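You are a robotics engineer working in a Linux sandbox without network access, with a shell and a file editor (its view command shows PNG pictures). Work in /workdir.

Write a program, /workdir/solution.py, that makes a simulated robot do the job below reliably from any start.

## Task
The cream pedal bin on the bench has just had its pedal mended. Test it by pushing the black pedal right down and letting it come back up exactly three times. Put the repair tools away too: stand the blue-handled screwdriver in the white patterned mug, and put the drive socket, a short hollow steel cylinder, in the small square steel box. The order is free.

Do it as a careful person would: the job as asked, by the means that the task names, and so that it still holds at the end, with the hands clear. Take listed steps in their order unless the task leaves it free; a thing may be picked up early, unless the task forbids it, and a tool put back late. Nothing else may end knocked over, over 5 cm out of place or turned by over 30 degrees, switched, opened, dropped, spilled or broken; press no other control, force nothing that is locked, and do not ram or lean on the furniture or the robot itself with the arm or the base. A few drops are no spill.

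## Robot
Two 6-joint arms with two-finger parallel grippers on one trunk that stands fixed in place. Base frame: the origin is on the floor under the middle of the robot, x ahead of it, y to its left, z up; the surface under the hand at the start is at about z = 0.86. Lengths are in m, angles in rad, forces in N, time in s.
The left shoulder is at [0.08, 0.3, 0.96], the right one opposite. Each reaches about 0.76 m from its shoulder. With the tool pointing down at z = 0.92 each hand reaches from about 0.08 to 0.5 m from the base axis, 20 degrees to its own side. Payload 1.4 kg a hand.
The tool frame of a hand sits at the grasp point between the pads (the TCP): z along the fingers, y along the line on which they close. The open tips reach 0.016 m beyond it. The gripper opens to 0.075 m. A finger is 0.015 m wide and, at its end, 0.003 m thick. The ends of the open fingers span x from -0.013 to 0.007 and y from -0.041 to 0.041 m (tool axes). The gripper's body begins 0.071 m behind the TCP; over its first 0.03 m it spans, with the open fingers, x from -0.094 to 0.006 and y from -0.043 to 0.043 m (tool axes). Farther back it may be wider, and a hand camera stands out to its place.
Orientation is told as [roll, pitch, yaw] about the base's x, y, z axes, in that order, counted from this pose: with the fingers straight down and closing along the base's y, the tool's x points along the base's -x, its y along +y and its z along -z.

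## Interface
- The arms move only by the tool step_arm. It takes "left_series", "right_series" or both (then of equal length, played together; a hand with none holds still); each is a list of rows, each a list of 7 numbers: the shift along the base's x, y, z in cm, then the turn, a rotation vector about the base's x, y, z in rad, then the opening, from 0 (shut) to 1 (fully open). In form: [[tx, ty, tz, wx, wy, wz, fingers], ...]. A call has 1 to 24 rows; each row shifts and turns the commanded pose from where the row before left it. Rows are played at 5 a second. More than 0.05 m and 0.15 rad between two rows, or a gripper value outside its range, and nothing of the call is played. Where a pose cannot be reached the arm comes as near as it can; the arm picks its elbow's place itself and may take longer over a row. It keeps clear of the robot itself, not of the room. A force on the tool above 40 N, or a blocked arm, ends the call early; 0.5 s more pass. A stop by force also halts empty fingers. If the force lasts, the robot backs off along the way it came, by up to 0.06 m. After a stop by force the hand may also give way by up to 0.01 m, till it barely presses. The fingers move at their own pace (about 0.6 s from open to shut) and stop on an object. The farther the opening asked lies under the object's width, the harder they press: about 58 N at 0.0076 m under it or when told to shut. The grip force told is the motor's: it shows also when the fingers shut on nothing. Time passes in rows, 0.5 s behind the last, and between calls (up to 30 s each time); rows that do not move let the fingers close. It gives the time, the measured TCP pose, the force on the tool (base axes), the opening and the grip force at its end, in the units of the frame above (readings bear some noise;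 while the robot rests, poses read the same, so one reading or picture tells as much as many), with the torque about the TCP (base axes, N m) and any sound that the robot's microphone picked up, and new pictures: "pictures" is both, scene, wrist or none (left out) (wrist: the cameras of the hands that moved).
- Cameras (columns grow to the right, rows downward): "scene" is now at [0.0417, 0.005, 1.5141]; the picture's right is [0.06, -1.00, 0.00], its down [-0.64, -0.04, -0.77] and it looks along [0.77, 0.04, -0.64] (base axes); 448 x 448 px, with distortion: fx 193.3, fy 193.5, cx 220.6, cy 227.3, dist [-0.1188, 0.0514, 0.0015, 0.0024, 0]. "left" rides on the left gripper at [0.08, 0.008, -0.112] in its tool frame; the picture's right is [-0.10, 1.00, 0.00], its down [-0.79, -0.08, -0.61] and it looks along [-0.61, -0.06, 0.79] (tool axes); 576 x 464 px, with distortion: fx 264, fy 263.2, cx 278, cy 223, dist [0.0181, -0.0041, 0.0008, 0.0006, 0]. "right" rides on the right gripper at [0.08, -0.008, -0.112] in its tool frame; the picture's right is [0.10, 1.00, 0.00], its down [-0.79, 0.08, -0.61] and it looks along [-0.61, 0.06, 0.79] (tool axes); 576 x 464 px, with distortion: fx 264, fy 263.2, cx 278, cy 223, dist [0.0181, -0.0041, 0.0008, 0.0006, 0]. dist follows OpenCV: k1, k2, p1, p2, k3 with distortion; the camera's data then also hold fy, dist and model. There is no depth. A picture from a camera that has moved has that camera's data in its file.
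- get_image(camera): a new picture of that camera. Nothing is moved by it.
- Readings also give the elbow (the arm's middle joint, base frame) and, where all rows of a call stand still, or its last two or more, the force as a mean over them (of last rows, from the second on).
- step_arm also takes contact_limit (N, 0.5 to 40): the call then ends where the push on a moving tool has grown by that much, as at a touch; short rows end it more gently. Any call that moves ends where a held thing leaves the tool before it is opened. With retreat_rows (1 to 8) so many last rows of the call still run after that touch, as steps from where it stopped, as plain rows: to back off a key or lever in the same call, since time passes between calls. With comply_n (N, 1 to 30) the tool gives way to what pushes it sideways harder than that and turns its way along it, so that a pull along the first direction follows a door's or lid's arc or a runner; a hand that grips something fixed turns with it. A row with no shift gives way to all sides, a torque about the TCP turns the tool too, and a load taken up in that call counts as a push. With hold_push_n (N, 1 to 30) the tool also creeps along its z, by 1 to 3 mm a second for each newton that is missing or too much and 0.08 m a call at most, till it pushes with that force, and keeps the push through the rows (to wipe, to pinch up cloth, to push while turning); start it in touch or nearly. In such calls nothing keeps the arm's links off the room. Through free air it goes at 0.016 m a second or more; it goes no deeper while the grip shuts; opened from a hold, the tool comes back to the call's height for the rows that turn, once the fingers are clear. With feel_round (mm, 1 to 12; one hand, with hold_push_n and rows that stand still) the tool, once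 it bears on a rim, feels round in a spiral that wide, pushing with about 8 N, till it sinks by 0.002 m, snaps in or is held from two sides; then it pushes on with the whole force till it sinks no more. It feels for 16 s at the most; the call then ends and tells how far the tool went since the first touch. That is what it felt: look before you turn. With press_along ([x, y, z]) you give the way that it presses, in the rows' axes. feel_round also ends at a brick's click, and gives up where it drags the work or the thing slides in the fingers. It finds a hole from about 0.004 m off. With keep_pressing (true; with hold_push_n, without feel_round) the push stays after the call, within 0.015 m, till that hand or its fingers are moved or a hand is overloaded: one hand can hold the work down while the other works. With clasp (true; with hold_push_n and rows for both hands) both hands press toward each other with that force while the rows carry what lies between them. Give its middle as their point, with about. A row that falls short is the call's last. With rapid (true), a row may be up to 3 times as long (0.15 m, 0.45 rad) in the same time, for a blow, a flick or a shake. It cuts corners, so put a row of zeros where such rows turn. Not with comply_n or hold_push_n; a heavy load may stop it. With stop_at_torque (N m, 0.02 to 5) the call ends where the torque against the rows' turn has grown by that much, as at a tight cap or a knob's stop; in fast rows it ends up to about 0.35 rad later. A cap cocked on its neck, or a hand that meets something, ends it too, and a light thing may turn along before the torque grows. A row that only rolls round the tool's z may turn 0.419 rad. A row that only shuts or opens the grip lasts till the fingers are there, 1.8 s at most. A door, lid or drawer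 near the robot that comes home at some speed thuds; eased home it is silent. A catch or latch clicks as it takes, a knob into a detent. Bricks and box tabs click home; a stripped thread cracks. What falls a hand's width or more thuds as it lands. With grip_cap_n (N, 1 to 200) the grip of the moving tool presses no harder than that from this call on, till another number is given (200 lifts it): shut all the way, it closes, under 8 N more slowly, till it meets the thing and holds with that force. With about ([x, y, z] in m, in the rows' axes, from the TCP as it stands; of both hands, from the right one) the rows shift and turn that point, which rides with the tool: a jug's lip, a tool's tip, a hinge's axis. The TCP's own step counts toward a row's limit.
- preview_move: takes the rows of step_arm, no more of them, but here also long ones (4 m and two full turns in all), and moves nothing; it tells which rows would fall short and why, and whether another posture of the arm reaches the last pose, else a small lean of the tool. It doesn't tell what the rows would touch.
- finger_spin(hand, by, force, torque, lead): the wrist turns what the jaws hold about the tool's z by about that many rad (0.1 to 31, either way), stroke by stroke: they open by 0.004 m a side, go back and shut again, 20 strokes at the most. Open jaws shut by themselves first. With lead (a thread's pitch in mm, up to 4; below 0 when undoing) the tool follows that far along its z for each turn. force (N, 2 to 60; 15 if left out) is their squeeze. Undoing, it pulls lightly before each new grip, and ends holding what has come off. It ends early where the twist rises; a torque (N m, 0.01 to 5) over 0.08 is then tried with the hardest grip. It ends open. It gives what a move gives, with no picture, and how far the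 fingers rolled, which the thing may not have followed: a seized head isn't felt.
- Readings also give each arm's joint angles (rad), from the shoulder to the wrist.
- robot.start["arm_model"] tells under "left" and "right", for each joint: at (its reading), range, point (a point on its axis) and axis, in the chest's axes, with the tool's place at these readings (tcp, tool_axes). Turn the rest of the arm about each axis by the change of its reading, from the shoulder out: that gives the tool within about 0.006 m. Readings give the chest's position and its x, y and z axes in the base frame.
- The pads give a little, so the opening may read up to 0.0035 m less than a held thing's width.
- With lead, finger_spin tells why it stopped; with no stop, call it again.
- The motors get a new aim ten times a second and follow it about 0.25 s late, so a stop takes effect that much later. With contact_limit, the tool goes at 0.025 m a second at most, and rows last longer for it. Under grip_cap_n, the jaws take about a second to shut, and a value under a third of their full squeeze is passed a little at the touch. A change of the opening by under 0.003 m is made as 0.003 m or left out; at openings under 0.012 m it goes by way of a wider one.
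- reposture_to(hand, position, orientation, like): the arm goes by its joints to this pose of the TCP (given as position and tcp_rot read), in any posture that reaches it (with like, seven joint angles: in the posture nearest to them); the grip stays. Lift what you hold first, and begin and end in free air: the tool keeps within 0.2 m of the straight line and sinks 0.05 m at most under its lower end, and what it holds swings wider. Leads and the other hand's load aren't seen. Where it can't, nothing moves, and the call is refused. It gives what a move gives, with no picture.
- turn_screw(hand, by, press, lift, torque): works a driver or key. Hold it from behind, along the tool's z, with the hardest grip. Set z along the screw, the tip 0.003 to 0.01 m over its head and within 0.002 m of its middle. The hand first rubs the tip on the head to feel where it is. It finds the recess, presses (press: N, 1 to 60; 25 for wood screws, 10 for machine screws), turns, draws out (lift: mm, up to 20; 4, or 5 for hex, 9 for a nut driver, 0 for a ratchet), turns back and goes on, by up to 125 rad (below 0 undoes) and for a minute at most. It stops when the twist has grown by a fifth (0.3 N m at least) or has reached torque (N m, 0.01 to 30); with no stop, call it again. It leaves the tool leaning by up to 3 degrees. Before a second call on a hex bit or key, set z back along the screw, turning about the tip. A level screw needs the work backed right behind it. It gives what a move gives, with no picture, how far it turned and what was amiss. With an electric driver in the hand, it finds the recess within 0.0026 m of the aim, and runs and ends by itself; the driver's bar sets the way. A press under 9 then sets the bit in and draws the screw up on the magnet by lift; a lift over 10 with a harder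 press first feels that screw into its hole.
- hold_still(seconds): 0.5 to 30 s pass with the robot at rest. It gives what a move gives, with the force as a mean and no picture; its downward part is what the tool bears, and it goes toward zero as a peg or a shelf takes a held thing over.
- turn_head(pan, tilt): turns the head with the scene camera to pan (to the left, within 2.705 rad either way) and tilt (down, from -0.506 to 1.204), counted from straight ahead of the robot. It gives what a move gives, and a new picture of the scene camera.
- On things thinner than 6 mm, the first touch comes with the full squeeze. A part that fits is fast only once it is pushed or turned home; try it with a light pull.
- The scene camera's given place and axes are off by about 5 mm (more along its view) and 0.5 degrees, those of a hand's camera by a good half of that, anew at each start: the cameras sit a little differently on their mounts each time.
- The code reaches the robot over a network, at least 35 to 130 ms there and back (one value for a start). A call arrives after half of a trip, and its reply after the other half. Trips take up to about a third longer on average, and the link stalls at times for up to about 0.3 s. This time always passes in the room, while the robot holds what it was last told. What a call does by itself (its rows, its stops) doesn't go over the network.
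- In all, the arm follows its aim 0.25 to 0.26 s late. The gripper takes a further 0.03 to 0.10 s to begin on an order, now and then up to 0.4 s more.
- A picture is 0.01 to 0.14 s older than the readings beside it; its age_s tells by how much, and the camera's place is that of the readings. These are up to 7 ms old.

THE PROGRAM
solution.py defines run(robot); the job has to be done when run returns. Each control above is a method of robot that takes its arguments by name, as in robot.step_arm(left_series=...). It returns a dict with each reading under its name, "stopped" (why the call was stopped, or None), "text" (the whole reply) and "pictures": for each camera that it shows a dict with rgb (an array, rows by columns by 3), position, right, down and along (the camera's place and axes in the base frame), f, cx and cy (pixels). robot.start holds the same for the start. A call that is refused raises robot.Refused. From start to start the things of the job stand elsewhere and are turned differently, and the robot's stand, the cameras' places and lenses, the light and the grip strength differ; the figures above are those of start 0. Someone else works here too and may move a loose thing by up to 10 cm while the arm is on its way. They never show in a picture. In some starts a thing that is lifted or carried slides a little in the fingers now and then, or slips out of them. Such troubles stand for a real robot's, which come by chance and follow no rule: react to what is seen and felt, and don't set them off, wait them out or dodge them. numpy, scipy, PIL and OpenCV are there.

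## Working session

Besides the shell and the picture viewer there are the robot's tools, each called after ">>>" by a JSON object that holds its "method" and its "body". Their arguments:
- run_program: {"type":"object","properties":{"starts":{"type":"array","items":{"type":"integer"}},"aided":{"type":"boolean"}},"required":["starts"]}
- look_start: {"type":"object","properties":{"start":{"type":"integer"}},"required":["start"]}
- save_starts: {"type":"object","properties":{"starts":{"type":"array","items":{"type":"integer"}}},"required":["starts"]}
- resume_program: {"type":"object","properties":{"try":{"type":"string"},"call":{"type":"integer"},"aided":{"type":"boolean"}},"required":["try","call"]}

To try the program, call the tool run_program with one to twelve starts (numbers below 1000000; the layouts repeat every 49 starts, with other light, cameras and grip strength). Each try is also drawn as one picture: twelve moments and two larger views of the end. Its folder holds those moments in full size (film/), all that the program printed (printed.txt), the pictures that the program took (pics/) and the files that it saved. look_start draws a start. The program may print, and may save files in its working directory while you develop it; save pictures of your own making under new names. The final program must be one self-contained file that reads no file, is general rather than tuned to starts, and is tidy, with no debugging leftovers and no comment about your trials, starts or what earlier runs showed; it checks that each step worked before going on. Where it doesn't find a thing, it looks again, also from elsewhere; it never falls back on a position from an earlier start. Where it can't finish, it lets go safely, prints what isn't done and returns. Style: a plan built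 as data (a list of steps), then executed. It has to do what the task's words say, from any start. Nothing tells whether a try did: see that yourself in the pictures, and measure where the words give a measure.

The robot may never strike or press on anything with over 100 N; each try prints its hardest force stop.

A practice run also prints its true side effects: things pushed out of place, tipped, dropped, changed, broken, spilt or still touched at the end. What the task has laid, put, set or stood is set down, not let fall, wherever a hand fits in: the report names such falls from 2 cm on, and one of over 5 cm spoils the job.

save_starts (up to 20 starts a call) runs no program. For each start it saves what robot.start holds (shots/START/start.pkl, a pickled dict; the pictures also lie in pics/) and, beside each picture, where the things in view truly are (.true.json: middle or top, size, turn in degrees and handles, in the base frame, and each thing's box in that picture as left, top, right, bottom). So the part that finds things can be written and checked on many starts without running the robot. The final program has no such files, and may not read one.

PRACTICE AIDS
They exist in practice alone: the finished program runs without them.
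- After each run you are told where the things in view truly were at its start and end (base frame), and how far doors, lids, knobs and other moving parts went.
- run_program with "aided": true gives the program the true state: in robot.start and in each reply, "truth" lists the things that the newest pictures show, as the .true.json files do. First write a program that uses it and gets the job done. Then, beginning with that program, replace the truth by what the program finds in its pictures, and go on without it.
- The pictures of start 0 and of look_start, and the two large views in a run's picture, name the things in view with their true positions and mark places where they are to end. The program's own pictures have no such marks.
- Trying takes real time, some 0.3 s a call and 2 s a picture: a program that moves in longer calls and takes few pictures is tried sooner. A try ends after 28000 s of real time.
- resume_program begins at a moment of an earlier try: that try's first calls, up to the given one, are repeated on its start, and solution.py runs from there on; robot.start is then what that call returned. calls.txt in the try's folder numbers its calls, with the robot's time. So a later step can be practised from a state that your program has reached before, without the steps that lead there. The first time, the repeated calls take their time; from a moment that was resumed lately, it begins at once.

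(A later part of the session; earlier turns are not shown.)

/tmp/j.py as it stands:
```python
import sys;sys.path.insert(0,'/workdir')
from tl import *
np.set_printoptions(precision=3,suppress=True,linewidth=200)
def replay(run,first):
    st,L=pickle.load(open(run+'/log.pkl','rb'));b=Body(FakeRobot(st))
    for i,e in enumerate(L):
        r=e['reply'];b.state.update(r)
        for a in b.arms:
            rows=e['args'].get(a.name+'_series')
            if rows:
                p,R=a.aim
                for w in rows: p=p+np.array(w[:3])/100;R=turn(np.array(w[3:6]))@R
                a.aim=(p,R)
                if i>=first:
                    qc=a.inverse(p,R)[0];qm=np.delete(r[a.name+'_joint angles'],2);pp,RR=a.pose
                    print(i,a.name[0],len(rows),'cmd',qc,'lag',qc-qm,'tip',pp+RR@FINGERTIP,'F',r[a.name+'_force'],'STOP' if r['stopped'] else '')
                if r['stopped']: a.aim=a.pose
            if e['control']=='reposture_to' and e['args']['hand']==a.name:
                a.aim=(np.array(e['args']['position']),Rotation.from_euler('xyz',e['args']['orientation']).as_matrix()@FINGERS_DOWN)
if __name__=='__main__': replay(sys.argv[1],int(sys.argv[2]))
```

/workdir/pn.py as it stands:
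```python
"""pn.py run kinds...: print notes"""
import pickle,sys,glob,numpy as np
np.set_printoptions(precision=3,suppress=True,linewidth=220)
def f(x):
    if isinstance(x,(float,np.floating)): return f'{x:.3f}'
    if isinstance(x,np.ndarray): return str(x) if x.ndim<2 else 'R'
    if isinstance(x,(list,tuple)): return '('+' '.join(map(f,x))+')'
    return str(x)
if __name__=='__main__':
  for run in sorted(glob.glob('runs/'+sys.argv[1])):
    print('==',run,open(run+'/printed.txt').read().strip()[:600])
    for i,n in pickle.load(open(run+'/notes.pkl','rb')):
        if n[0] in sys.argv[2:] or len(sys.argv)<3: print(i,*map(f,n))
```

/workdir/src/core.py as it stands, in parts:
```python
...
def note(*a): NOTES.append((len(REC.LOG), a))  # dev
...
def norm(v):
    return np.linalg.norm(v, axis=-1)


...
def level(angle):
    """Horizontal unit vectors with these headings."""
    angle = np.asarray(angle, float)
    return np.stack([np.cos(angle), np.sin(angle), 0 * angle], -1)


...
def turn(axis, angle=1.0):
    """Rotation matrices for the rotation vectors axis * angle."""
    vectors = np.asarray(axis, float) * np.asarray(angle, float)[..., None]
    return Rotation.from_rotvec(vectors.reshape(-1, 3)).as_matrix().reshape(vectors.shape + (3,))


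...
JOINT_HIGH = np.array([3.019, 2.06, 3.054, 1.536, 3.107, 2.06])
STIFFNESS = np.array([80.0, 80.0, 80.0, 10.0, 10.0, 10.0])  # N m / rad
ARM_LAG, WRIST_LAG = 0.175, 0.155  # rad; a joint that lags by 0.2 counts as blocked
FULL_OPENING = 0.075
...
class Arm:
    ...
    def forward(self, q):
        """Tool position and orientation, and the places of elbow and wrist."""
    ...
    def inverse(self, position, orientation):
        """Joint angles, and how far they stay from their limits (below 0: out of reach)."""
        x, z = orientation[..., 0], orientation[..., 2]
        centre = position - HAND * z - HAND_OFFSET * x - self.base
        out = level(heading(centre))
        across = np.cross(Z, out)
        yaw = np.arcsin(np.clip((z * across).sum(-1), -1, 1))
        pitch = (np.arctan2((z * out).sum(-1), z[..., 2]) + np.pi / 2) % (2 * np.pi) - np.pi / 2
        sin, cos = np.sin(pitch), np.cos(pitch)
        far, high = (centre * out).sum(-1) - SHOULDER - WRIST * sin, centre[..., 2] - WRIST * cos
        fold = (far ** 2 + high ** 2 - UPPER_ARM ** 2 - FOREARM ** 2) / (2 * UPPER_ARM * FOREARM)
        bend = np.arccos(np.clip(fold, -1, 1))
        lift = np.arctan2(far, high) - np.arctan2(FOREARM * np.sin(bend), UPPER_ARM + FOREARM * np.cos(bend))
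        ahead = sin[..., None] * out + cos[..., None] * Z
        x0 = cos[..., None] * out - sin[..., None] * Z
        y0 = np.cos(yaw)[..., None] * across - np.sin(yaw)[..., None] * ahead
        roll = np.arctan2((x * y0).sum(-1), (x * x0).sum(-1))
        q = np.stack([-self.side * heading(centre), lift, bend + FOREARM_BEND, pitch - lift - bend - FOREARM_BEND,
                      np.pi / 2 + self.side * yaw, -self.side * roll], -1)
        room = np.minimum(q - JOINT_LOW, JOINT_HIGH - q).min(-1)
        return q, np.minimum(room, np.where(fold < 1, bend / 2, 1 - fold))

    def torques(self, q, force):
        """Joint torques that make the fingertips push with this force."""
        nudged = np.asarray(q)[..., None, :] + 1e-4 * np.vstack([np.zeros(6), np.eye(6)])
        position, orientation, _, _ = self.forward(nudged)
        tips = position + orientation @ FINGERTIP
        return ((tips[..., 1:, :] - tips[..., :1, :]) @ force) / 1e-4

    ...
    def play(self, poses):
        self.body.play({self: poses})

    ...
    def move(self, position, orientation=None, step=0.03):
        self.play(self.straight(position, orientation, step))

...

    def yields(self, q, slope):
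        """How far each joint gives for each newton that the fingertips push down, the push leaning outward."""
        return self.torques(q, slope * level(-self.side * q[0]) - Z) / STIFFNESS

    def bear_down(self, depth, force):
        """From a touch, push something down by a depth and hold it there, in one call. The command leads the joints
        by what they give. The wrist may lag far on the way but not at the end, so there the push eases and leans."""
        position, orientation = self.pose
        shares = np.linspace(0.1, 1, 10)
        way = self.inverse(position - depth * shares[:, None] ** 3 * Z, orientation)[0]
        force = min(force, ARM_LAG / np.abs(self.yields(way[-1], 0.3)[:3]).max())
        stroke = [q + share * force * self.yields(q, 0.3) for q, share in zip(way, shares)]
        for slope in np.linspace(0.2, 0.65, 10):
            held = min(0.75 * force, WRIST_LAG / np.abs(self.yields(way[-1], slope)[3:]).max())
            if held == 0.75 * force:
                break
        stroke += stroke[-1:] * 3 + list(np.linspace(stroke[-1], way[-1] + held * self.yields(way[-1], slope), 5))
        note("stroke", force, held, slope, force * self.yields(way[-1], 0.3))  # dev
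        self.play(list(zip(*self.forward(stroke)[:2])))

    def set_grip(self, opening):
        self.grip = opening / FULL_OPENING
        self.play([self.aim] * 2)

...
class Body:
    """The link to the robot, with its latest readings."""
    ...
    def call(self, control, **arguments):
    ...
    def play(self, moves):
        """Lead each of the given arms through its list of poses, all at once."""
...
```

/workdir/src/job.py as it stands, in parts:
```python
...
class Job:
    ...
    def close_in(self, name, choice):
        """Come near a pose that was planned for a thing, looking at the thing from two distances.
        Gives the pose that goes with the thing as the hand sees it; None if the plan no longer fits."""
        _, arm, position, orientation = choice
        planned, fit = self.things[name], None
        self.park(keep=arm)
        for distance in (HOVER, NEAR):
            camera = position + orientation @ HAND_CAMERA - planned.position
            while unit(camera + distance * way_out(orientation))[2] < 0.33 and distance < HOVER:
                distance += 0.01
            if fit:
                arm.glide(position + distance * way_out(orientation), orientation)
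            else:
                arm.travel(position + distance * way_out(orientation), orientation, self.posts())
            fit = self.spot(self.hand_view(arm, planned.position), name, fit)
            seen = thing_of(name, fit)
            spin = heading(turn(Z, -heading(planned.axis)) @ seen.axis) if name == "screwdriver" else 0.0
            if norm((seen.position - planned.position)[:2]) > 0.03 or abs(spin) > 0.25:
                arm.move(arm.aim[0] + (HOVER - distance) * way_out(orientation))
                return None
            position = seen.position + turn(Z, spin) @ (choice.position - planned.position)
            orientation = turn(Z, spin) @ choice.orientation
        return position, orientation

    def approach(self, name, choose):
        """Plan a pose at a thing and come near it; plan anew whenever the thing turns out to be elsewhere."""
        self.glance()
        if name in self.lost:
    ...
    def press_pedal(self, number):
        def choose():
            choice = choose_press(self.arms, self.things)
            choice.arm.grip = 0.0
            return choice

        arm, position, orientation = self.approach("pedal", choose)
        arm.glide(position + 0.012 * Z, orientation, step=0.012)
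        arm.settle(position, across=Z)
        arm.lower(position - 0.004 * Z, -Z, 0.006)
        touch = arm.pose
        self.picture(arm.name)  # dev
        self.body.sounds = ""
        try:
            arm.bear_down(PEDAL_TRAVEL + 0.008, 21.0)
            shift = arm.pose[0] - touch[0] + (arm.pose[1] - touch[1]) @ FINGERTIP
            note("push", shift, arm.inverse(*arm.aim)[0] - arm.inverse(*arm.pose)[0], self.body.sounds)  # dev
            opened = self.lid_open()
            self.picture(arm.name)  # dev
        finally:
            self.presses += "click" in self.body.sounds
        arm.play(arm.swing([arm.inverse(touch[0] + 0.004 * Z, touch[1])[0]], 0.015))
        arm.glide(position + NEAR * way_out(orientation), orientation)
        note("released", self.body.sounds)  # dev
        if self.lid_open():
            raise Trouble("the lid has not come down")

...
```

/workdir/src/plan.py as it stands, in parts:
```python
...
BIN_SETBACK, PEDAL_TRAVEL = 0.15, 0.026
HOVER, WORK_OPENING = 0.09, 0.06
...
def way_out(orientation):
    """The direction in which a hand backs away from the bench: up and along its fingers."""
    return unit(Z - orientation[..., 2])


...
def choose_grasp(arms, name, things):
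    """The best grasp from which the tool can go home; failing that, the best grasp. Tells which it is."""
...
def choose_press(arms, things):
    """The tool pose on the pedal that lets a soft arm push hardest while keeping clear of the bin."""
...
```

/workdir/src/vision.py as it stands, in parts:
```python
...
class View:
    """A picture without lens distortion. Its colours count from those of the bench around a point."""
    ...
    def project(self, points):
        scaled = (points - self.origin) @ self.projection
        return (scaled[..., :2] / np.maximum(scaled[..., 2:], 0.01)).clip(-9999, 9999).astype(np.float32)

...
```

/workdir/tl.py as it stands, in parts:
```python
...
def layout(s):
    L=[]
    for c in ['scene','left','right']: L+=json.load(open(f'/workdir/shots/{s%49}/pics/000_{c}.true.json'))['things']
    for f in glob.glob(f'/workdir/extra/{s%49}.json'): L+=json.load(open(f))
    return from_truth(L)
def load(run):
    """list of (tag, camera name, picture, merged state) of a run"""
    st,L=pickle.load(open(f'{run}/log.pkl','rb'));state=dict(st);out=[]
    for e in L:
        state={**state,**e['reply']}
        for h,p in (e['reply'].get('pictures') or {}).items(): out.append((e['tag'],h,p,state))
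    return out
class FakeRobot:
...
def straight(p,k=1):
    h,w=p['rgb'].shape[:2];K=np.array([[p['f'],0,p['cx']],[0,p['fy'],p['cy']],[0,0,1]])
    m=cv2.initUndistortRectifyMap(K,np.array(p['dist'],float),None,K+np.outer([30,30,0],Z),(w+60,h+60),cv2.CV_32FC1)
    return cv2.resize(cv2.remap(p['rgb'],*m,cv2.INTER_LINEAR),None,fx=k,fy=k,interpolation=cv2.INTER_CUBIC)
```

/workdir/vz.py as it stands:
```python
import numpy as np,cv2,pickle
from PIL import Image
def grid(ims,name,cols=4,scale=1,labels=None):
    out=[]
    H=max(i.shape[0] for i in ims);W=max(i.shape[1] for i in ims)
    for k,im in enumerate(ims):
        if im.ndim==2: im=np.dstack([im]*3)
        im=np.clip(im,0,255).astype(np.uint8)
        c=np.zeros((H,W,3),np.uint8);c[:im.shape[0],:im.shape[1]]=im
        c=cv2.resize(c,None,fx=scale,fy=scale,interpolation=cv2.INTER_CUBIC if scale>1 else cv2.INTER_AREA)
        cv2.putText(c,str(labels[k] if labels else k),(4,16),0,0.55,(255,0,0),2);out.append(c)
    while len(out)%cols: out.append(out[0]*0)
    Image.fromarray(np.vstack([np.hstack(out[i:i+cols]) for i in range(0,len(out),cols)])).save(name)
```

>>> {"method": "run_program", "body": {"starts": [19,41,43,32,29,22,44,25], "aided": true}}

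```text
start 19: the program ran to its end; ended at 23 s after 20 calls; force stops 0; side effects: none; picture: runs/021_start19/film.png
truly, at the start (base frame, m): pedal middle [0.75, -0.037, 0.899], turned to -0.0 degrees (shut 0.0, open 6.0); 70 mm blue screwdriver middle [0.578, 0.166, 0.873], turned 114.0 degrees; site mug top [0.647, 0.327, 0.866], turned 102.0 degrees; 19 mm drive socket middle [0.68, -0.014, 0.875], turned 146.0 degrees; steel back box top [0.582, -0.279, 0.863], turned 85.0 degrees; steel back box middle [0.582, -0.279, 0.872], turned 85.0 degrees; patterned mug middle [0.643, 0.345, 0.913], turned 102.0 degrees; stud finder middle [0.66, 0.62, 0.874], turned -80.0 degrees; voltage pen middle [0.811, -0.375, 0.87], turned 85.0 degrees; voltage pen switch middle [0.806, -0.428, 0.884], turned to -0.0 degrees (shut 0.0, open 40.0)
truly, at the end (base frame, m): pedal middle [0.75, -0.037, 0.899], turned to -0.0 degrees (shut 0.0, open 6.0); 70 mm blue screwdriver middle [0.578, 0.166, 0.873], turned 114.0 degrees; site mug top [0.647, 0.327, 0.866], turned 102.0 degrees; 19 mm drive socket middle [0.68, -0.014, 0.875], turned 146.0 degrees; steel back box top [0.582, -0.279, 0.863], turned 85.0 degrees; pedal bin middle [0.9, -0.037, 1.032], turned -90.0 degrees; pedal bin lid middle [0.899, -0.037, 1.223], turned to -0.0 degrees (shut 0.0, open 94.0); steel back box middle [0.582, -0.279, 0.872], turned 85.0 degrees; voltage pen middle [0.811, -0.375, 0.87], turned 85.0 degrees; patterned mug middle [0.643, 0.345, 0.913], turned 102.0 degrees
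truly, parts that move: pedal turns from 0 (shut) to 6 (open) degrees: -0 at the start, -0 to -0 on the way, -0 at the end; voltage pen switch turns from 0 (shut) to 40 (open) degrees: -0 at the start, -0 to -0 on the way, -0 at the end; pedal bin lid turns from 0 (shut) to 94 (open) degrees: -0 at the start, -0 to -0 on the way, -0 at the end
first press of the pedal: step_arm was refused: row 1 steps farther than a row can; nothing moved
backing away: step_arm was refused: row 1 steps farther than a row can; nothing moved
Not done: first press of the pedal

start 41: the program ran to its end; ended at 36 s after 19 calls; force stops 0; side effects: none; picture: runs/021_start41/film.png
truly, at the start (base frame, m): pedal middle [0.734, -0.05, 0.899], turned to -0.0 degrees (shut 0.0, open 6.0); 70 mm blue screwdriver middle [0.524, 0.096, 0.873], turned 113.0 degrees; site mug top [0.732, 0.352, 0.866], turned 163.0 degrees; 19 mm drive socket middle [0.494, -0.146, 0.875], turned 103.0 degrees; steel back box middle [0.676, -0.378, 0.872], turned -155.0 degrees; stud finder middle [0.51, 0.57, 0.874], turned -80.0 degrees; patterned mug middle [0.714, 0.357, 0.913], turned 163.0 degrees; voltage pen middle [0.795, -0.388, 0.87], turned 85.0 degrees; voltage pen switch middle [0.79, -0.441, 0.884], turned to -0.0 degrees (shut 0.0, open 40.0)
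truly, at the end (base frame, m): pedal middle [0.734, -0.05, 0.899], turned to -0.0 degrees (shut 0.0, open 6.0); 70 mm blue screwdriver middle [0.524, 0.096, 0.873], turned 113.0 degrees; site mug top [0.732, 0.352, 0.866], turned 163.0 degrees; 19 mm drive socket middle [0.494, -0.146, 0.875], turned 103.0 degrees; steel back box top [0.676, -0.378, 0.863], turned -155.0 degrees; stud finder middle [0.51, 0.57, 0.874], turned -80.0 degrees; extractor nozzle middle [0.451, 0.877, 0.889], turned 1.0 degrees
truly, parts that move: pedal turns from 0 (shut) to 6 (open) degrees: -0 at the start, -0 to 5.7 on the way, -0 at the end; voltage pen switch turns from 0 (shut) to 40 (open) degrees: -0 at the start, -0 to -0 on the way, -0 at the end; pedal bin lid turns from 0 (shut) to 94 (open) degrees: -0 at the start, -0 to -0 on the way, -0 at the end; wall screw slides from 0 (shut) to 20 (open) mm: 0 at the start, 0 to 0 on the way, 0 at the end
first press of the pedal: stopped in row 18 (right hand): the arm was blocked (hand on something outside); the commanded pose is now the measured one
Not done: first press of the pedal

start 43: the program ran to its end; ended at 37 s after 22 calls; force stops 0; side effects: none; picture: runs/021_start43/film.png
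truly, at the start (base frame, m): pedal middle [0.734, -0.05, 0.899], turned to -0.0 degrees (shut 0.0, open 6.0); 70 mm blue screwdriver middle [0.531, 0.094, 0.873], turned 46.0 degrees; site mug top [0.748, 0.239, 0.866], turned 160.0 degrees; 19 mm drive socket middle [0.663, -0.097, 0.875], turned 82.0 degrees; steel back box top [0.571, -0.235, 0.863], turned 118.0 degrees; steel back box middle [0.571, -0.235, 0.872], turned 118.0 degrees; stud finder middle [0.51, 0.57, 0.874], turned -80.0 degrees; patterned mug middle [0.73, 0.245, 0.913], turned 160.0 degrees; voltage pen middle [0.795, -0.388, 0.87], turned 85.0 degrees; voltage pen switch middle [0.79, -0.441, 0.884], turned to -0.0 degrees (shut 0.0, open 40.0)
truly, at the end (base frame, m): pedal middle [0.734, -0.05, 0.899], turned to -0.0 degrees (shut 0.0, open 6.0); 70 mm blue screwdriver middle [0.531, 0.094, 0.873], turned 46.0 degrees; site mug top [0.748, 0.239, 0.866], turned 160.0 degrees; 19 mm drive socket middle [0.663, -0.097, 0.875], turned 82.0 degrees; steel back box top [0.571, -0.235, 0.863], turned 118.0 degrees; stud finder switch middle [0.508, 0.57, 0.893], turned to -0.0 degrees (shut 0.0, open 40.0); stud finder middle [0.51, 0.57, 0.874], turned -80.0 degrees; extractor nozzle middle [0.451, 0.877, 0.889], turned 1.0 degrees
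truly, parts that move: pedal turns from 0 (shut) to 6 (open) degrees: -0 at the start, -0 to 1.1 on the way, -0 at the end; voltage pen switch turns from 0 (shut) to 40 (open) degrees: -0 at the start, -0 to -0 on the way, -0 at the end; stud finder switch turns from 0 (shut) to 40 (open) degrees: -0 at the start, -0 to -0 on the way, -0 at the end; pedal bin lid turns from 0 (shut) to 94 (open) degrees: -0 at the start, -0 to 25.6 on the way, -0 at the end; wall screw slides from 0 (shut) to 20 (open) mm: 0 at the start, 0 to 0 on the way, 0 at the end
first press of the pedal: stopped in row 12 (right hand): the arm was blocked (hand on something outside); the commanded pose is now the measured one
Not done: first press of the pedal

start 32: the program ran to its end; ended at 32 s after 22 calls; force stops 0; side effects: none; picture: runs/021_start32/film.png
truly, at the start (base frame, m): pedal middle [0.6, 0.004, 0.899], turned to -0.0 degrees (shut 0.0, open 6.0); 70 mm blue screwdriver middle [0.433, 0.204, 0.873], turned -94.0 degrees; 19 mm drive socket middle [0.412, 0.006, 0.875], turned 36.0 degrees; steel back box top [0.488, -0.201, 0.863], turned -8.0 degrees; steel back box middle [0.488, -0.201, 0.872], turned -8.0 degrees; patterned mug middle [0.535, 0.294, 0.913], turned 96.0 degrees; voltage pen middle [0.661, -0.334, 0.87], turned 85.0 degrees; stud finder middle [0.51, 0.57, 0.874], turned -80.0 degrees
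truly, at the end (base frame, m): pedal middle [0.6, 0.004, 0.899], turned to -0.0 degrees (shut 0.0, open 6.0); 70 mm blue screwdriver middle [0.433, 0.204, 0.873], turned -94.0 degrees; 19 mm drive socket middle [0.412, 0.006, 0.875], turned 36.0 degrees; steel back box top [0.488, -0.201, 0.863], turned -8.0 degrees; pedal bin middle [0.75, 0.004, 1.032], turned -90.0 degrees; steel back box middle [0.488, -0.201, 0.872], turned -8.0 degrees; patterned mug middle [0.535, 0.294, 0.913], turned 96.0 degrees; pedal bin lid middle [0.749, 0.004, 1.223], turned to -0.0 degrees (shut 0.0, open 94.0); voltage pen middle [0.661, -0.334, 0.87], turned 85.0 degrees
truly, parts that move: pedal turns from 0 (shut) to 6 (open) degrees: -0 at the start, -0 to 6.5 on the way, -0 at the end; pedal bin lid turns from 0 (shut) to 94 (open) degrees: -0 at the start, -0 to 35.5 on the way, -0 at the end
All done.

start 29: the program ran to its end; ended at 36 s after 19 calls; force stops 0; side effects: none; picture: runs/021_start29/film.png
truly, at the start (base frame, m): pedal middle [0.672, 0.0, 0.899], turned to -0.0 degrees (shut 0.0, open 6.0); 70 mm blue screwdriver middle [0.416, 0.196, 0.873], turned -75.0 degrees; site mug top [0.761, 0.289, 0.866], turned -137.0 degrees; 19 mm drive socket middle [0.556, -0.061, 0.875], turned 57.0 degrees; steel back box top [0.628, -0.237, 0.863], turned 83.0 degrees; steel back box middle [0.628, -0.237, 0.872], turned 83.0 degrees; voltage pen middle [0.733, -0.338, 0.87], turned 85.0 degrees; patterned mug middle [0.747, 0.276, 0.913], turned -137.0 degrees
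truly, at the end (base frame, m): pedal middle [0.672, 0.0, 0.899], turned to -0.0 degrees (shut 0.0, open 6.0); 70 mm blue screwdriver middle [0.416, 0.196, 0.873], turned -75.0 degrees; site mug top [0.761, 0.289, 0.866], turned -137.0 degrees; 19 mm drive socket middle [0.556, -0.061, 0.875], turned 57.0 degrees; steel back box top [0.628, -0.237, 0.863], turned 83.0 degrees; stud finder middle [0.46, 0.62, 0.874], turned -80.0 degrees; extractor nozzle middle [0.401, 0.927, 0.889], turned 1.0 degrees
truly, parts that move: pedal turns from 0 (shut) to 6 (open) degrees: -0 at the start, -0 to 5.5 on the way, -0 at the end; pedal bin lid turns from 0 (shut) to 94 (open) degrees: -0 at the start, -0 to -0 on the way, -0 at the end
first press of the pedal: stopped in row 18 (left hand): the arm was blocked (hand on something outside); the commanded pose is now the measured one
Not done: first press of the pedal

start 22: the program ran to its end; ended at 31 s after 18 calls; force stops 1, the hardest at 40 N; side effects: none; picture: runs/021_start22/film.png
truly, at the start (base frame, m): pedal middle [0.55, 0.089, 0.899], turned to -0.0 degrees (shut 0.0, open 6.0); 70 mm blue screwdriver middle [0.451, 0.249, 0.873], turned 82.0 degrees; site mug top [0.632, 0.331, 0.866], turned 129.0 degrees; 19 mm drive socket middle [0.378, 0.05, 0.875], turned -136.0 degrees; steel back box top [0.469, -0.038, 0.863], turned 73.0 degrees; voltage pen middle [0.611, -0.249, 0.87], turned 85.0 degrees; patterned mug middle [0.62, 0.345, 0.913], turned 129.0 degrees; steel back box middle [0.469, -0.038, 0.872], turned 73.0 degrees; stud finder middle [0.46, 0.57, 0.874], turned -80.0 degrees; pedal bin middle [0.7, 0.089, 1.032], turned -90.0 degrees
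truly, at the end (base frame, m): pedal middle [0.55, 0.089, 0.899], turned to -0.0 degrees (shut 0.0, open 6.0); 70 mm blue screwdriver middle [0.451, 0.249, 0.873], turned 82.0 degrees; site mug top [0.632, 0.331, 0.866], turned 129.0 degrees; 19 mm drive socket middle [0.378, 0.05, 0.875], turned -136.0 degrees; steel back box top [0.469, -0.038, 0.863], turned 73.0 degrees; stud finder middle [0.46, 0.57, 0.874], turned -80.0 degrees; extractor nozzle middle [0.401, 0.877, 0.889], turned 1.0 degrees; laser stand crank middle [0.528, 0.87, 1.023], turned to -0.0 degrees (shut 0.0, open 1080.0)
truly, parts that move: pedal turns from 0 (shut) to 6 (open) degrees: -0 at the start, -0 to 6.3 on the way, -0 at the end; laser stand crank turns from 0 (shut) to 1080 (open) degrees: -0 at the start, -0 to -0 on the way, -0 at the end; pedal bin lid turns from 0 (shut) to 94 (open) degrees: -0 at the start, -0 to 9 on the way, -0 at the end
first press of the pedal: stopped in row 12 (left hand): the force on the tool passed its limit at 40 N (the readings are from after the stop); the commanded pose is now the measured one
Not done: first press of the pedal

start 44: the program ran to its end; ended at 41 s after 21 calls; force stops 1, the hardest at 40 N; side effects: none; picture: runs/021_start44/film.png
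truly, at the start (base frame, m): pedal middle [0.363, -0.556, 0.899], turned to -0.0 degrees (shut 0.0, open 6.0); 70 mm blue screwdriver middle [0.477, -0.222, 0.873], turned 76.0 degrees; site mug top [0.585, -0.457, 0.866], turned 172.0 degrees; 19 mm drive socket middle [0.144, -0.536, 0.875], turned -58.0 degrees; steel back box top [0.098, -0.704, 0.863], turned -172.0 degrees; steel back box middle [0.098, -0.704, 0.872], turned -172.0 degrees; voltage pen middle [0.168, -0.838, 0.87], turned 40.0 degrees; pedal bin middle [0.47, -0.662, 1.032], turned -135.0 degrees; patterned mug middle [0.567, -0.454, 0.913], turned 172.0 degrees; pedal bin lid middle [0.469, -0.661, 1.223], turned to -0.0 degrees (shut 0.0, open 94.0)
truly, at the end (base frame, m): pedal middle [0.363, -0.556, 0.899], turned to -0.0 degrees (shut 0.0, open 6.0); 70 mm blue screwdriver middle [0.477, -0.222, 0.873], turned 76.0 degrees; site mug top [0.585, -0.457, 0.866], turned 172.0 degrees; 19 mm drive socket middle [0.144, -0.536, 0.875], turned -58.0 degrees; steel back box middle [0.098, -0.704, 0.872], turned -172.0 degrees; voltage pen middle [0.168, -0.838, 0.87], turned 40.0 degrees
truly, parts that move: pedal turns from 0 (shut) to 6 (open) degrees: -0 at the start, -0 to 5.7 on the way, -0 at the end; pedal bin lid turns from 0 (shut) to 94 (open) degrees: -0 at the start, -0 to -0 on the way, -0 at the end
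find the things: not found: box, socket
find the things: not found: box, socket
first press of the pedal: stopped in row 12 (right hand): the force on the tool passed its limit at 40 N (the readings are from after the stop); the commanded pose is now the measured one
Not done: find the things; first press of the pedal

start 25: the program ran to its end; ended at 38 s after 21 calls; force stops 0; side effects: none; picture: runs/021_start25/film.png
truly, at the start (base frame, m): pedal middle [0.663, -0.05, 0.899], turned to -0.0 degrees (shut 0.0, open 6.0); 70 mm blue screwdriver middle [0.453, 0.272, 0.873], turned -58.0 degrees; site mug top [0.671, 0.342, 0.866], turned 10.0 degrees; 19 mm drive socket middle [0.581, -0.072, 0.875], turned 3.0 degrees; steel back box top [0.691, -0.237, 0.863], turned 1.0 degrees; steel back box middle [0.691, -0.237, 0.872], turned 1.0 degrees; voltage pen middle [0.724, -0.388, 0.87], turned 85.0 degrees; stud finder middle [0.51, 0.57, 0.874], turned -80.0 degrees; voltage pen switch middle [0.719, -0.441, 0.884], turned to -0.0 degrees (shut 0.0, open 40.0); patterned mug middle [0.689, 0.345, 0.913], turned 10.0 degrees
truly, at the end (base frame, m): pedal middle [0.663, -0.05, 0.899], turned to -0.0 degrees (shut 0.0, open 6.0); 70 mm blue screwdriver middle [0.453, 0.272, 0.873], turned -58.0 degrees; site mug top [0.671, 0.342, 0.866], turned 10.0 degrees; 19 mm drive socket middle [0.581, -0.072, 0.875], turned 3.0 degrees; steel back box top [0.691, -0.237, 0.863], turned 1.0 degrees; stud finder middle [0.51, 0.57, 0.874], turned -80.0 degrees; extractor nozzle middle [0.451, 0.877, 0.889], turned 1.0 degrees
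truly, parts that move: pedal turns from 0 (shut) to 6 (open) degrees: -0 at the start, -0 to 5.6 on the way, -0 at the end; voltage pen switch turns from 0 (shut) to 40 (open) degrees: -0 at the start, -0 to -0 on the way, -0 at the end; pedal bin lid turns from 0 (shut) to 94 (open) degrees: -0 at the start, -0 to -0 on the way, -0 at the end
find the things: not found: mug
find the things: not found: mug
first press of the pedal: stopped in row 18 (right hand): the arm was blocked (hand on something outside); the commanded pose is now the measured one
Not done: find the things; first press of the pedal
```

```bash
cd /workdir; python pn.py '021*' stroke push lid released spot
```

```text
== runs/021_start19 first press of the pedal: step_arm was refused: row 1 steps farther than a row can; nothing moved
backing away: step_arm was refused: row 1 steps farther than a row can; nothing moved
Not done: first press of the pedal
7 spot pedal (0.473 [ 0.756 -0.037  0.916] R)
9 spot pedal (0.435 [ 0.764 -0.031  0.917] R)
17 stroke 20.174 11.834 0.650 [-0.007  0.175  0.105  0.345  0.131 -0.071]
== runs/021_start22 first press of the pedal: stopped in row 12 (left hand): the force on the tool passed its limit at 40 N (the readings are from after the stop); the commanded pose is now the measured one
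Not done: first press of the pedal
7 spot pedal (0.508 [0.556 0.089 0.89 ] R)
9 spot pedal (0.384 [0.557 0.089 0.893] R)
14 stroke 21.000 15.750 0.200 [ 0.006  0.128  0.063  0.006 -0.16   0.025]
== runs/021_start25 find the things: not found: mug
find the things: not found: mug
first press of the pedal: stopped in row 18 (right hand): the arm was blocked (hand on something outside); the commanded pose is now the measured one
Not done: find the things; first press of the pedal
9 spot pedal (0.439 [ 0.668 -0.051  0.905] R)
11 spot pedal (0.371 [ 0.668 -0.05   0.905] R)
17 stroke 21.000 15.750 0.350 [-0.002  0.161  0.091  0.218  0.047 -0.037]
== runs/021_start29 first press of the pedal: stopped in row 18 (left hand): the arm was blocked (hand on something outside); the commanded pose is now the measured one
Not done: first press of the pedal
7 spot pedal (0.487 [ 0.677 -0.007  0.917] R)
9 spot pedal (0.355 [ 0.676 -0.009  0.918] R)
15 stroke 21.000 15.750 0.400 [ 0.004  0.169  0.097  0.242 -0.105  0.047]
== runs/021_start32 All done.
7 spot pedal (0.521 [0.601 0.008 0.901] R)
9 spot pedal (0.361 [0.601 0.008 0.901] R)
16 stroke 21.000 15.750 0.200 [ 0.008  0.148  0.079  0.144 -0.209  0.045]
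17 push [-0.003 -0.002 -0.033] [ 0.     0.117  0.066  0.127 -0.144  0.038] click
18 lid -1.047
21 released clickthud
22 lid 0.619
== runs/021_start41 first press of the pedal: stopped in row 18 (right hand): the arm was blocked (hand on something outside); the commanded pose is now the measured one
Not done: first press of the pedal
7 spot pedal (0.447 [ 0.734 -0.041  0.923] R)
9 spot pedal (0.354 [ 0.738 -0.038  0.921] R)
15 stroke 20.601 13.826 0.650 [ 0.007  0.175  0.104  0.324 -0.143  0.069]
== runs/021_start43 first press of the pedal: stopped in row 12 (right hand): the arm was blocked (hand on something outside); the commanded pose is now the measured one
Not done: first press of the pedal
7 spot pedal (0.418 [ 0.748 -0.042  0.897] R)
10 spot pedal (0.457 [ 0.74  -0.043  0.898] R)
12 spot pedal (0.350 [ 0.744 -0.05   0.896] R)
18 stroke 20.614 10.567 0.650 [ 0.007  0.175  0.104  0.375 -0.133  0.073]
== runs/021_start44 find the things: not found: box, socket
find the things: not found: box, socket
first press of the pedal: stopped in row 12 (right hand): the force on the tool passed its limit at 40 N (the readings are from after the stop); the commanded pose is now the measured one
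Not done: find the things; first press of the pedal
9 spot pedal (0.429 [ 0.368 -0.559  0.9  ] R)
11 spot pedal (0.353 [ 0.369 -0.559  0.898] R)
17 stroke 21.000 15.750 0.200 [ 0.007  0.092  0.052  0.01  -0.189  0.024]
```

```bash
cd /workdir; python /tmp/j.py runs/021_start32 14 | head -3 | cut -c1-220; for s in 44 22 25 41; do python /tmp/j.py runs/021_start$s 12 | grep -B1 STOP | cut -c1-220; done; python /tmp/j.py runs/021_start19 8 | cut -c1-220; python - <<'E'
import pickle
for s in (44,22,25,41,29,43):
    st,L=pickle.load(open(f'/workdir/runs/021_start{s}/log.pkl','rb'))
    print(s,[(e['reply'].get('heard')) for e in L if e['reply'].get('heard')])
E
python pn.py 021_start19 lower; python pn.py 021_start44 glance; python pn.py 021_start25 glance | grep mug;  python pn.py 018_start46 glance | grep mug
```

```text
14 l 1 cmd [ 0.654  0.962  0.93   0.629  1.919 -1.155] lag [-0.004  0.014 -0.004  0.029 -0.015 -0.001] tip [0.607 0.006 0.905] F [-10.6, 7.9, -1.0] 
16 l 18 cmd [ 0.663  1.087  1.085  0.626  1.789 -1.115] lag [-0.     0.117  0.066  0.125 -0.145  0.037] tip [0.604 0.004 0.871] F [-7.9, 5.3, 16.3] 
19 l 11 cmd [ 0.659  0.948  0.917  0.618  1.936 -1.153] lag [-0.004 -0.008 -0.02   0.014  0.004 -0.001] tip [0.604 0.005 0.897] F [-4.4, 4.2, -2.5] 
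15 r 1 cmd [-0.488  0.268  1.888  0.604  1.835 -1.022] lag [-0.008  0.011  0.     0.014 -0.02  -0.003] tip [ 0.373 -0.561  0.906] F [0.0, 1.7, 2.6] 
17 r 18 cmd [-0.476  0.377  2.012  0.504  1.719 -0.997] lag [-0.     0.086  0.059  0.031 -0.162  0.026] tip [ 0.375 -0.564  0.883] F [-0.1, -0.1, 1.8] STOP
12 l 1 cmd [ 0.531  0.827  1.023  0.886  1.792 -0.828] lag [-0.007  0.017  0.004 -0.002 -0.016 -0.004] tip [0.558 0.089 0.904] F [-1.2, -0.5, 1.4] 
14 l 18 cmd [ 0.541  0.922  1.182  0.804  1.691 -0.802] lag [-0.004  0.11   0.049  0.043 -0.143  0.029] tip [0.559 0.089 0.878] F [2.6, -2.5, 3.7] STOP
15 r 1 cmd [0.353 1.025 0.751 0.673 1.682 1.433] lag [-0.001  0.011 -0.003  0.01   0.003  0.002] tip [ 0.671 -0.049  0.909] F [-10.5, -4.5, -2.4] 
17 r 18 cmd [0.353 1.141 0.943 0.682 1.716 1.406] lag [-0.001  0.125  0.074  0.169  0.049 -0.032] tip [ 0.676 -0.044  0.886] F [-1.3, -0.6, -0.1] STOP
13 r 1 cmd [ 0.49   1.35   0.332  0.424  1.862 -1.131] lag [-0.007  0.086 -0.15   0.094 -0.016  0.007] tip [ 0.737 -0.038  0.927] F [-11.2, -5.0, 0.0] 
15 r 18 cmd [ 0.508  1.378  0.676  0.351  1.744 -1.098] lag [ 0.007  0.146  0.013  0.194 -0.143  0.049] tip [ 0.736 -0.037  0.902] F [-12.6, -7.7, 0.5] STOP
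9 r 5 cmd [0.248 1.407 0.24  0.374 1.284 1.164] lag [ 0.016  0.096 -0.095  0.027  0.02   0.009] tip [ 0.75  -0.042  0.957] F [-8.1, -2.7, 0.5] 
10 r 1 cmd [0.258 1.411 0.24  0.369 1.293 1.168] lag [ 0.026  0.095 -0.099  0.015  0.029  0.011] tip [ 0.749 -0.041  0.95 ] F [-7.4, -2.5, 1.9] 
11 r 1 cmd [0.265 1.415 0.24  0.364 1.299 1.172] lag [ 0.033  0.097 -0.14   0.008  0.035  0.015] tip [ 0.745 -0.042  0.93 ] F [-25.3, -6.8, -1.4] 
12 r 3 cmd [0.265 1.428 0.24  0.351 1.299 1.172] lag [ 0.031  0.098 -0.146  0.033  0.035  0.013] tip [ 0.748 -0.04   0.926] F [2.2, -0.2, 0.1] 
13 r 2 cmd [0.265 1.439 0.24  0.34  1.299 1.172] lag [ 0.031  0.118 -0.182  0.052  0.035  0.013] tip [ 0.748 -0.04   0.922] F [-5.4, -2.2, -1.1] 
14 r 2 cmd [0.265 1.449 0.24  0.33  1.299 1.172] lag [ 0.031  0.138 -0.214  0.08   0.037  0.013] tip [ 0.75  -0.04   0.923] F [12.6, 2.4, 0.6] 
15 r 1 cmd [0.265 1.433 0.24  0.346 1.299 1.172] lag [ 0.033  0.147 -0.207  0.074  0.035  0.013] tip [ 0.749 -0.041  0.939] F [-4.2, -1.2, -1.2] 
17 r 4 cmd [0.247 1.314 0.24  0.467 1.283 1.163] lag [ 0.031  0.319 -0.573  0.214  0.026  0.008] tip [ 0.716 -0.06   0.978] F [8.4, 1.9, 0.9] 
44 ['click', 'thud']
22 ['click', 'thud']
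25 ['click', 'thud']
41 ['click', 'thud']
29 ['click', 'thud']
43 ['thud']
== runs/021_start19 first press of the pedal: step_arm was refused: row 1 steps farther than a row can; nothing moved
backing away: step_arm was refused: row 1 steps farther than a row can; nothing moved
Not done: first press of the pedal
13 lower 0.007 0.003 0.009
14 lower 0.006 0.002 0.005
15 lower 0.006 0.006 0.005
== runs/021_start44 find the things: not found: box, socket
find the things: not found: box, socket
first press of the pedal: stopped in row 12 (right hand): the force on the tool passed its limit at 40 N (the readings are from after the stop); the commanded pose is now the measured one
Not done: find the things; first press of the pedal
4 glance pedal (0.498 [ 0.353 -0.556  0.904] R)
4 glance mug (0.322 [ 0.584 -0.465  0.86 ] R)
4 glance screwdriver (0.621 [ 0.458 -0.268  0.873] R)
4 glance box (0.075 [-0.054 -0.081  0.86 ] R)
4 glance socket (0.101 [ 0.423 -1.034  0.876] R)
6 glance pedal (0.497 [ 0.353 -0.555  0.904] R)
6 glance mug (0.322 [ 0.585 -0.466  0.86 ] R)
6 glance screwdriver (0.627 [ 0.458 -0.268  0.873] R)
6 glance box (0.075 [-0.054 -0.081  0.86 ] R)
6 glance socket (0.094 [-0.04  -0.004  0.875] R)
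7 glance pedal (0.498 [ 0.353 -0.556  0.904] R)
7 glance mug (0.330 [ 0.578 -0.46   0.86 ] R)
7 glance screwdriver (0.624 [ 0.458 -0.268  0.873] R)
7 glance box (0.075 [-0.053 -0.081  0.86 ] R)
7 glance socket (0.100 [ 0.421 -1.031  0.877] R)
== runs/021_start25 find the things: not found: mug
find the things: not found: mug
4 glance mug (0.192 [0.691 0.337 0.86 ] R)
6 glance mug (0.194 [0.692 0.337 0.86 ] R)
7 glance mug (0.216 [0.692 0.339 0.86 ] R)
== runs/018_start46 find the things: not found: mug
find the things: not found: mug
4 glance mug (0.169 [ 0.761 -0.401  0.86 ] R)
6 glance mug (0.153 [ 0.761 -0.401  0.86 ] R)
7 glance mug (0.158 [ 0.761 -0.401  0.86 ] R)
```

```bash
cd /workdir; python - <<'E'
s=open('src/core.py').read()
a=s.index('    def yields');b=s.index('    def set_grip')
s=s[:a]+'''    def bear_down(self, depth, force):
        """From a touch, push something down by a depth and keep it there, in one call. The command leads the joints
        by what they give. The push leans outward to spare the wrist, which may lag far only while the call lasts."""
        position, orientation = self.pose
        rows = np.arange(1, 25)
        depths = depth * np.interp(rows, [0, 5, 10, 16], [0, 0.1, 0.4, 1])
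        way = self.inverse(position - depths[:, None] * Z, orientation)[0]
        gives = self.torques(way, 0.3 * level(-self.side * way[0, 0]) - Z) / STIFFNESS  # rad for each newton
        force = min(force, ARM_LAG / np.abs(gives[-1, :3]).max())
        held = min(0.5 * force, WRIST_LAG / np.abs(gives[-1, 3:]).max())
        forces = np.interp(rows, [0, 5, 16, 19, 24], [0, 0.65 * force, force, force, held])
        note("stroke", force, held, way[0], force * gives[-1])  # dev
        self.play(list(zip(*self.forward(way + forces[:, None] * gives)[:2])))

'''+s[b:]
s=s.replace('ARM_LAG, WRIST_LAG = 0.175, 0.155','ARM_LAG, WRIST_LAG = 0.165, 0.12')
s=s.replace("np.where(fold < 1, bend / 2, 1 - fold))","np.where(fold < 1, bend, 1 - fold) - LEAST_BEND)")
s=s.replace("STIFFNESS = np","LEAST_BEND = 0.3  # with a straighter elbow the arm no longer follows its command\nSTIFFNESS = np")
open('src/core.py','w').write(s)
s=open('src/job.py').read()
s=s.replace("arm.bear_down(PEDAL_TRAVEL + 0.008, 21.0)","arm.bear_down(PEDAL_TRAVEL + 0.005, 18.5)")
s=s.replace('''            if norm((seen.position - planned.position)[:2]) > 0.03 or abs(spin) > 0.25:
                arm.move(arm.aim[0] + (HOVER - distance) * way_out(orientation))
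                return None
            position = seen.position + turn(Z, spin) @ (choice.position - planned.position)
            orientation = turn(Z, spin) @ choice.orientation
''','''            position = seen.position + turn(Z, spin) @ (choice.position - planned.position)
            orientation = turn(Z, spin) @ choice.orientation
            moved = norm((seen.position - planned.position)[:2]) > 0.03 or abs(spin) > 0.25
            if moved or arm.inverse(position, orientation)[1] < 0:
                arm.move(arm.aim[0] + (HOVER - distance) * way_out(orientation))
                return None
''')
open('src/job.py','w').write(s)
E
python build.py dev
cat > /tmp/feas.py <<'E'
import sys;sys.path.insert(0,'/workdir')
from tl import *
st=pickle.load(open('shots/0/start.pkl','rb'));b=Body(FakeRobot(st))
for s in range(49):
    T=layout(s);c=choose_press(b.arms,T);a=c.arm;q,room=a.inverse(c.position,c.orientation)
    o=f'{s} P{c.cost:.1f} t{np.arccos(-c.orientation[2,2]):.2f} r{room:.2f}'
    for n in ('socket','screwdriver'):
        try: c,d=choose_grasp(b.arms,n,T);o+=f' {n[1]}{c.cost:.1f}{"" if d else "R"}'
        except Trouble as e: o+=f' {n} FAIL'
    print(o,end=' | ' if s%4<3 else '\n')
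E
python /tmp/feas.py
python - <<'E'
import sys;sys.path.insert(0,'/workdir')
from tl import *
from vz import grid as G
P=[load('runs/021_start44')[0][2]['rgb'],cv2.resize(load('runs/018_start46')[0][2]['rgb'][150:262,90:202],(448,448),interpolation=cv2.INTER_CUBIC),cv2.resize(load('runs/021_start25')[0][2]['rgb'][140:252,90:202],(448,448),interpolation=cv2.INTER_CUBIC)]
G(P,'viz/a.png',3,1.1)
E
```

```text
1174 lines
0 P5.0 t0.70 r0.38 o0.2 c6.2R | 1 P5.3 t0.78 r0.35 o0.4 c0.9 | 2 P5.4 t0.82 r0.31 o3.0 c0.9 | 3 P4.8 t0.62 r0.45 o0.5 c1.3
4 P4.8 t0.62 r0.43 o0.2 c6.2R | 5 P4.8 t0.58 r0.48 o2.6 c3.1 | 6 P4.7 t0.58 r0.45 o0.2 c6.5 | 7 P5.5 t0.86 r0.22 o0.3 c3.7
8 P5.0 t0.70 r0.44 o0.3 c6.2R | 9 P4.9 t0.66 r0.42 o0.1 c0.8 | 10 P5.2 t0.58 r0.39 o0.7 c1.3 | 11 P5.0 t0.70 r0.38 o0.0 c6.1R
12 P4.6 t0.54 r0.46 o0.7 c2.4 | 13 P4.8 t0.62 r0.44 o0.3 c2.9 | 14 P4.6 t0.54 r0.48 o0.1 c1.0 | 15 P5.3 t0.66 r0.34 o0.4 c6.3R
16 P5.3 t0.78 r0.33 o1.6 c3.0 | 17 P5.0 t0.70 r0.36 o0.4 c2.8 | 18 P5.5 t0.86 r0.24 o0.2 c4.6 | 19 P6.7 t1.14 r0.24 o4.9 c3.5
20 P5.0 t0.70 r0.37 o0.2 c1.1 | 21 P5.0 t0.70 r0.46 o0.2 c1.1 | 22 P4.2 t0.42 r0.53 o0.1 c0.8 | 23 P4.6 t0.58 r0.53 o0.0 c1.0
24 P5.2 t0.74 r0.35 o0.4 c0.7 | 25 P5.7 t0.94 r0.39 o2.1 c1.2 | 26 P3.7 t0.46 r0.86 o0.1 c0.7 | 27 P3.9 t0.42 r0.76 o0.1 c6.1R
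28 P5.2 t0.78 r0.29 o1.2 c3.3 | 29 P5.8 t1.02 r0.31 o0.5 c0.8 | 30 P4.5 t0.54 r0.53 o-0.0 c1.2 | 31 P5.1 t0.54 r0.41 o0.5 c6.1R
32 P5.1 t0.74 r0.43 o0.1 c2.5 | 33 P4.1 t0.42 r0.70 o0.4 c1.1 | 34 P4.2 t0.42 r0.56 o0.1 c0.9 | 35 P5.6 t0.90 r0.23 o0.6 c1.1
36 P5.5 t0.86 r0.24 o0.3 c1.0 | 37 P5.4 t0.82 r0.28 o0.4 c1.1 | 38 P5.0 t0.70 r0.44 o-0.0 c0.8 | 39 P5.6 t0.74 r0.25 o0.5 c0.9
40 P5.5 t0.74 r0.27 o0.3 c1.1 | 41 P6.3 t1.02 r0.24 o0.6 c3.0 | 42 P4.9 t0.66 r0.44 o0.1 c0.8 | 43 P6.9 t1.10 r0.21 o2.0 c1.0
44 P3.6 t0.46 r0.91 o0.1 c0.7 | 45 P5.0 t0.70 r0.36 o0.2 c0.8 | 46 P4.7 t0.38 r0.62 o1.9 c1.5 | 47 P4.7 t0.58 r0.45 o0.4 c1.0
48 P4.4 t0.50 r0.52 o0.4 c4.4 | 
```

View /workdir/viz/a.png

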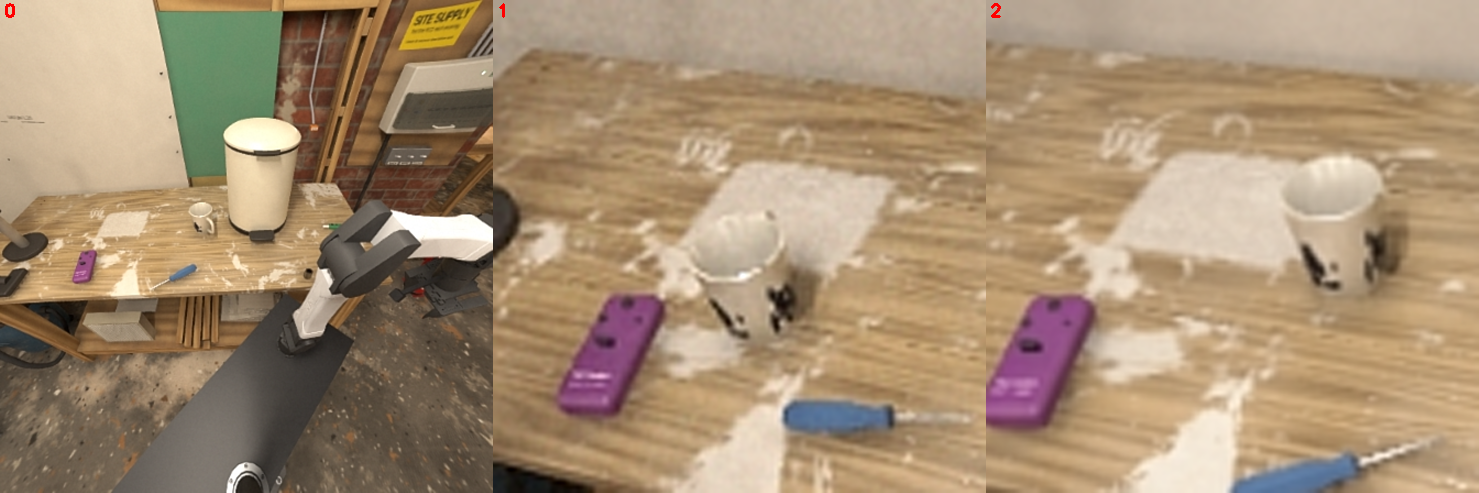

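```bash
cd /workdir; python - <<'E'
import sys;sys.path.insert(0,'/workdir')
from tl import *
from vision import *
from vz import grid as G
ims=[]
for s in range(49):
    st=pickle.load(open(f'shots/{s}/start.pkl','rb'));p=st['pictures']['scene'];T=layout(s)
    if s in (0,26,27,33,44): print(s,st['head pan, tilt'],st['left_position'],st['right_position'],{k:t.position[:2].round(2).tolist() for k,t in T.items()})
    v=View(p,0.55*level(st['head pan, tilt'][0]),0.35,[]);c=v.project(T['mug'].position[None]+0.05*Z)[0].astype(int)
    ims.append(cv2.resize(straight(p)[c[1]-22:c[1]+22,c[0]-22:c[0]+22],(132,132),interpolation=cv2.INTER_CUBIC))
G(ims,'viz/a.png',10,1)
print([round(pickle.load(open(f'shots/{s}/start.pkl','rb'))['head pan, tilt'][0],2) for s in range(60)])
E
```

```text
0 [0.056, 0.696] [0.3977, 0.3004, 0.8863] [0.3988, -0.3032, 0.8851] {'pedal': [0.62, 0.05], 'screwdriver': [0.48, 0.13], 'mug': [0.76, 0.3], 'socket': [0.39, -0.07], 'box': [0.46, -0.15]}
26 [0.665, 0.737] [0.1907, 0.6272, 0.8906] [0.397, -0.3002, 0.8843] {'pedal': [0.45, 0.47], 'screwdriver': [0.27, 0.52], 'mug': [0.29, 0.77], 'socket': [0.48, 0.34], 'box': [0.52, 0.15]}
27 [-0.546, 0.833] [0.3968, 0.3027, 0.8859] [0.1898, -0.6261, 0.89] {'pedal': [0.46, -0.54], 'screwdriver': [0.52, -0.19], 'socket': [0.41, -0.43], 'box': [0.32, -0.66], 'mug': [0.7, -0.4]}
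33 [-0.852, 0.658] [0.3977, 0.303, 0.8863] [0.1875, -0.6229, 0.8862] {'pedal': [0.48, -0.55], 'screwdriver': [0.49, -0.23], 'mug': [0.66, -0.43], 'socket': [0.23, -0.57], 'box': [0.39, -0.75]}
44 [-0.845, 1.019] [0.3964, 0.2998, 0.8915] [0.192, -0.6277, 0.8907] {'pedal': [0.36, -0.56], 'screwdriver': [0.47, -0.27], 'mug': [0.59, -0.46], 'socket': [0.14, -0.54], 'box': [0.1, -0.7]}
[0.06, -0.12, 0.23, 0.25, -0.15, -0.15, -0.1, -0.02, -0.18, 0.08, 0.13, 0.22, 0.45, 0.12, -0.33, 0.02, -0.02, 0.1, -0.02, -0.07, -0.03, 0.06, 0.07, -0.07, 0.09, 0.19, 0.67, -0.55, -0.07, 0.2, 0.23, -0.11, 0.18, -0.85, 0.02, 0.15, -0.06, -0.17, 0.05, -0.03, -0.1, -0.03, -0.09, 0.04, -0.84, -0.01, 0.23, 0.18, -0.08, 0.04, 0.04, 0.07, 0.02, -0.1, -0.08, -0.1, -0.11, -0.26, 0.12, 0.04]
```

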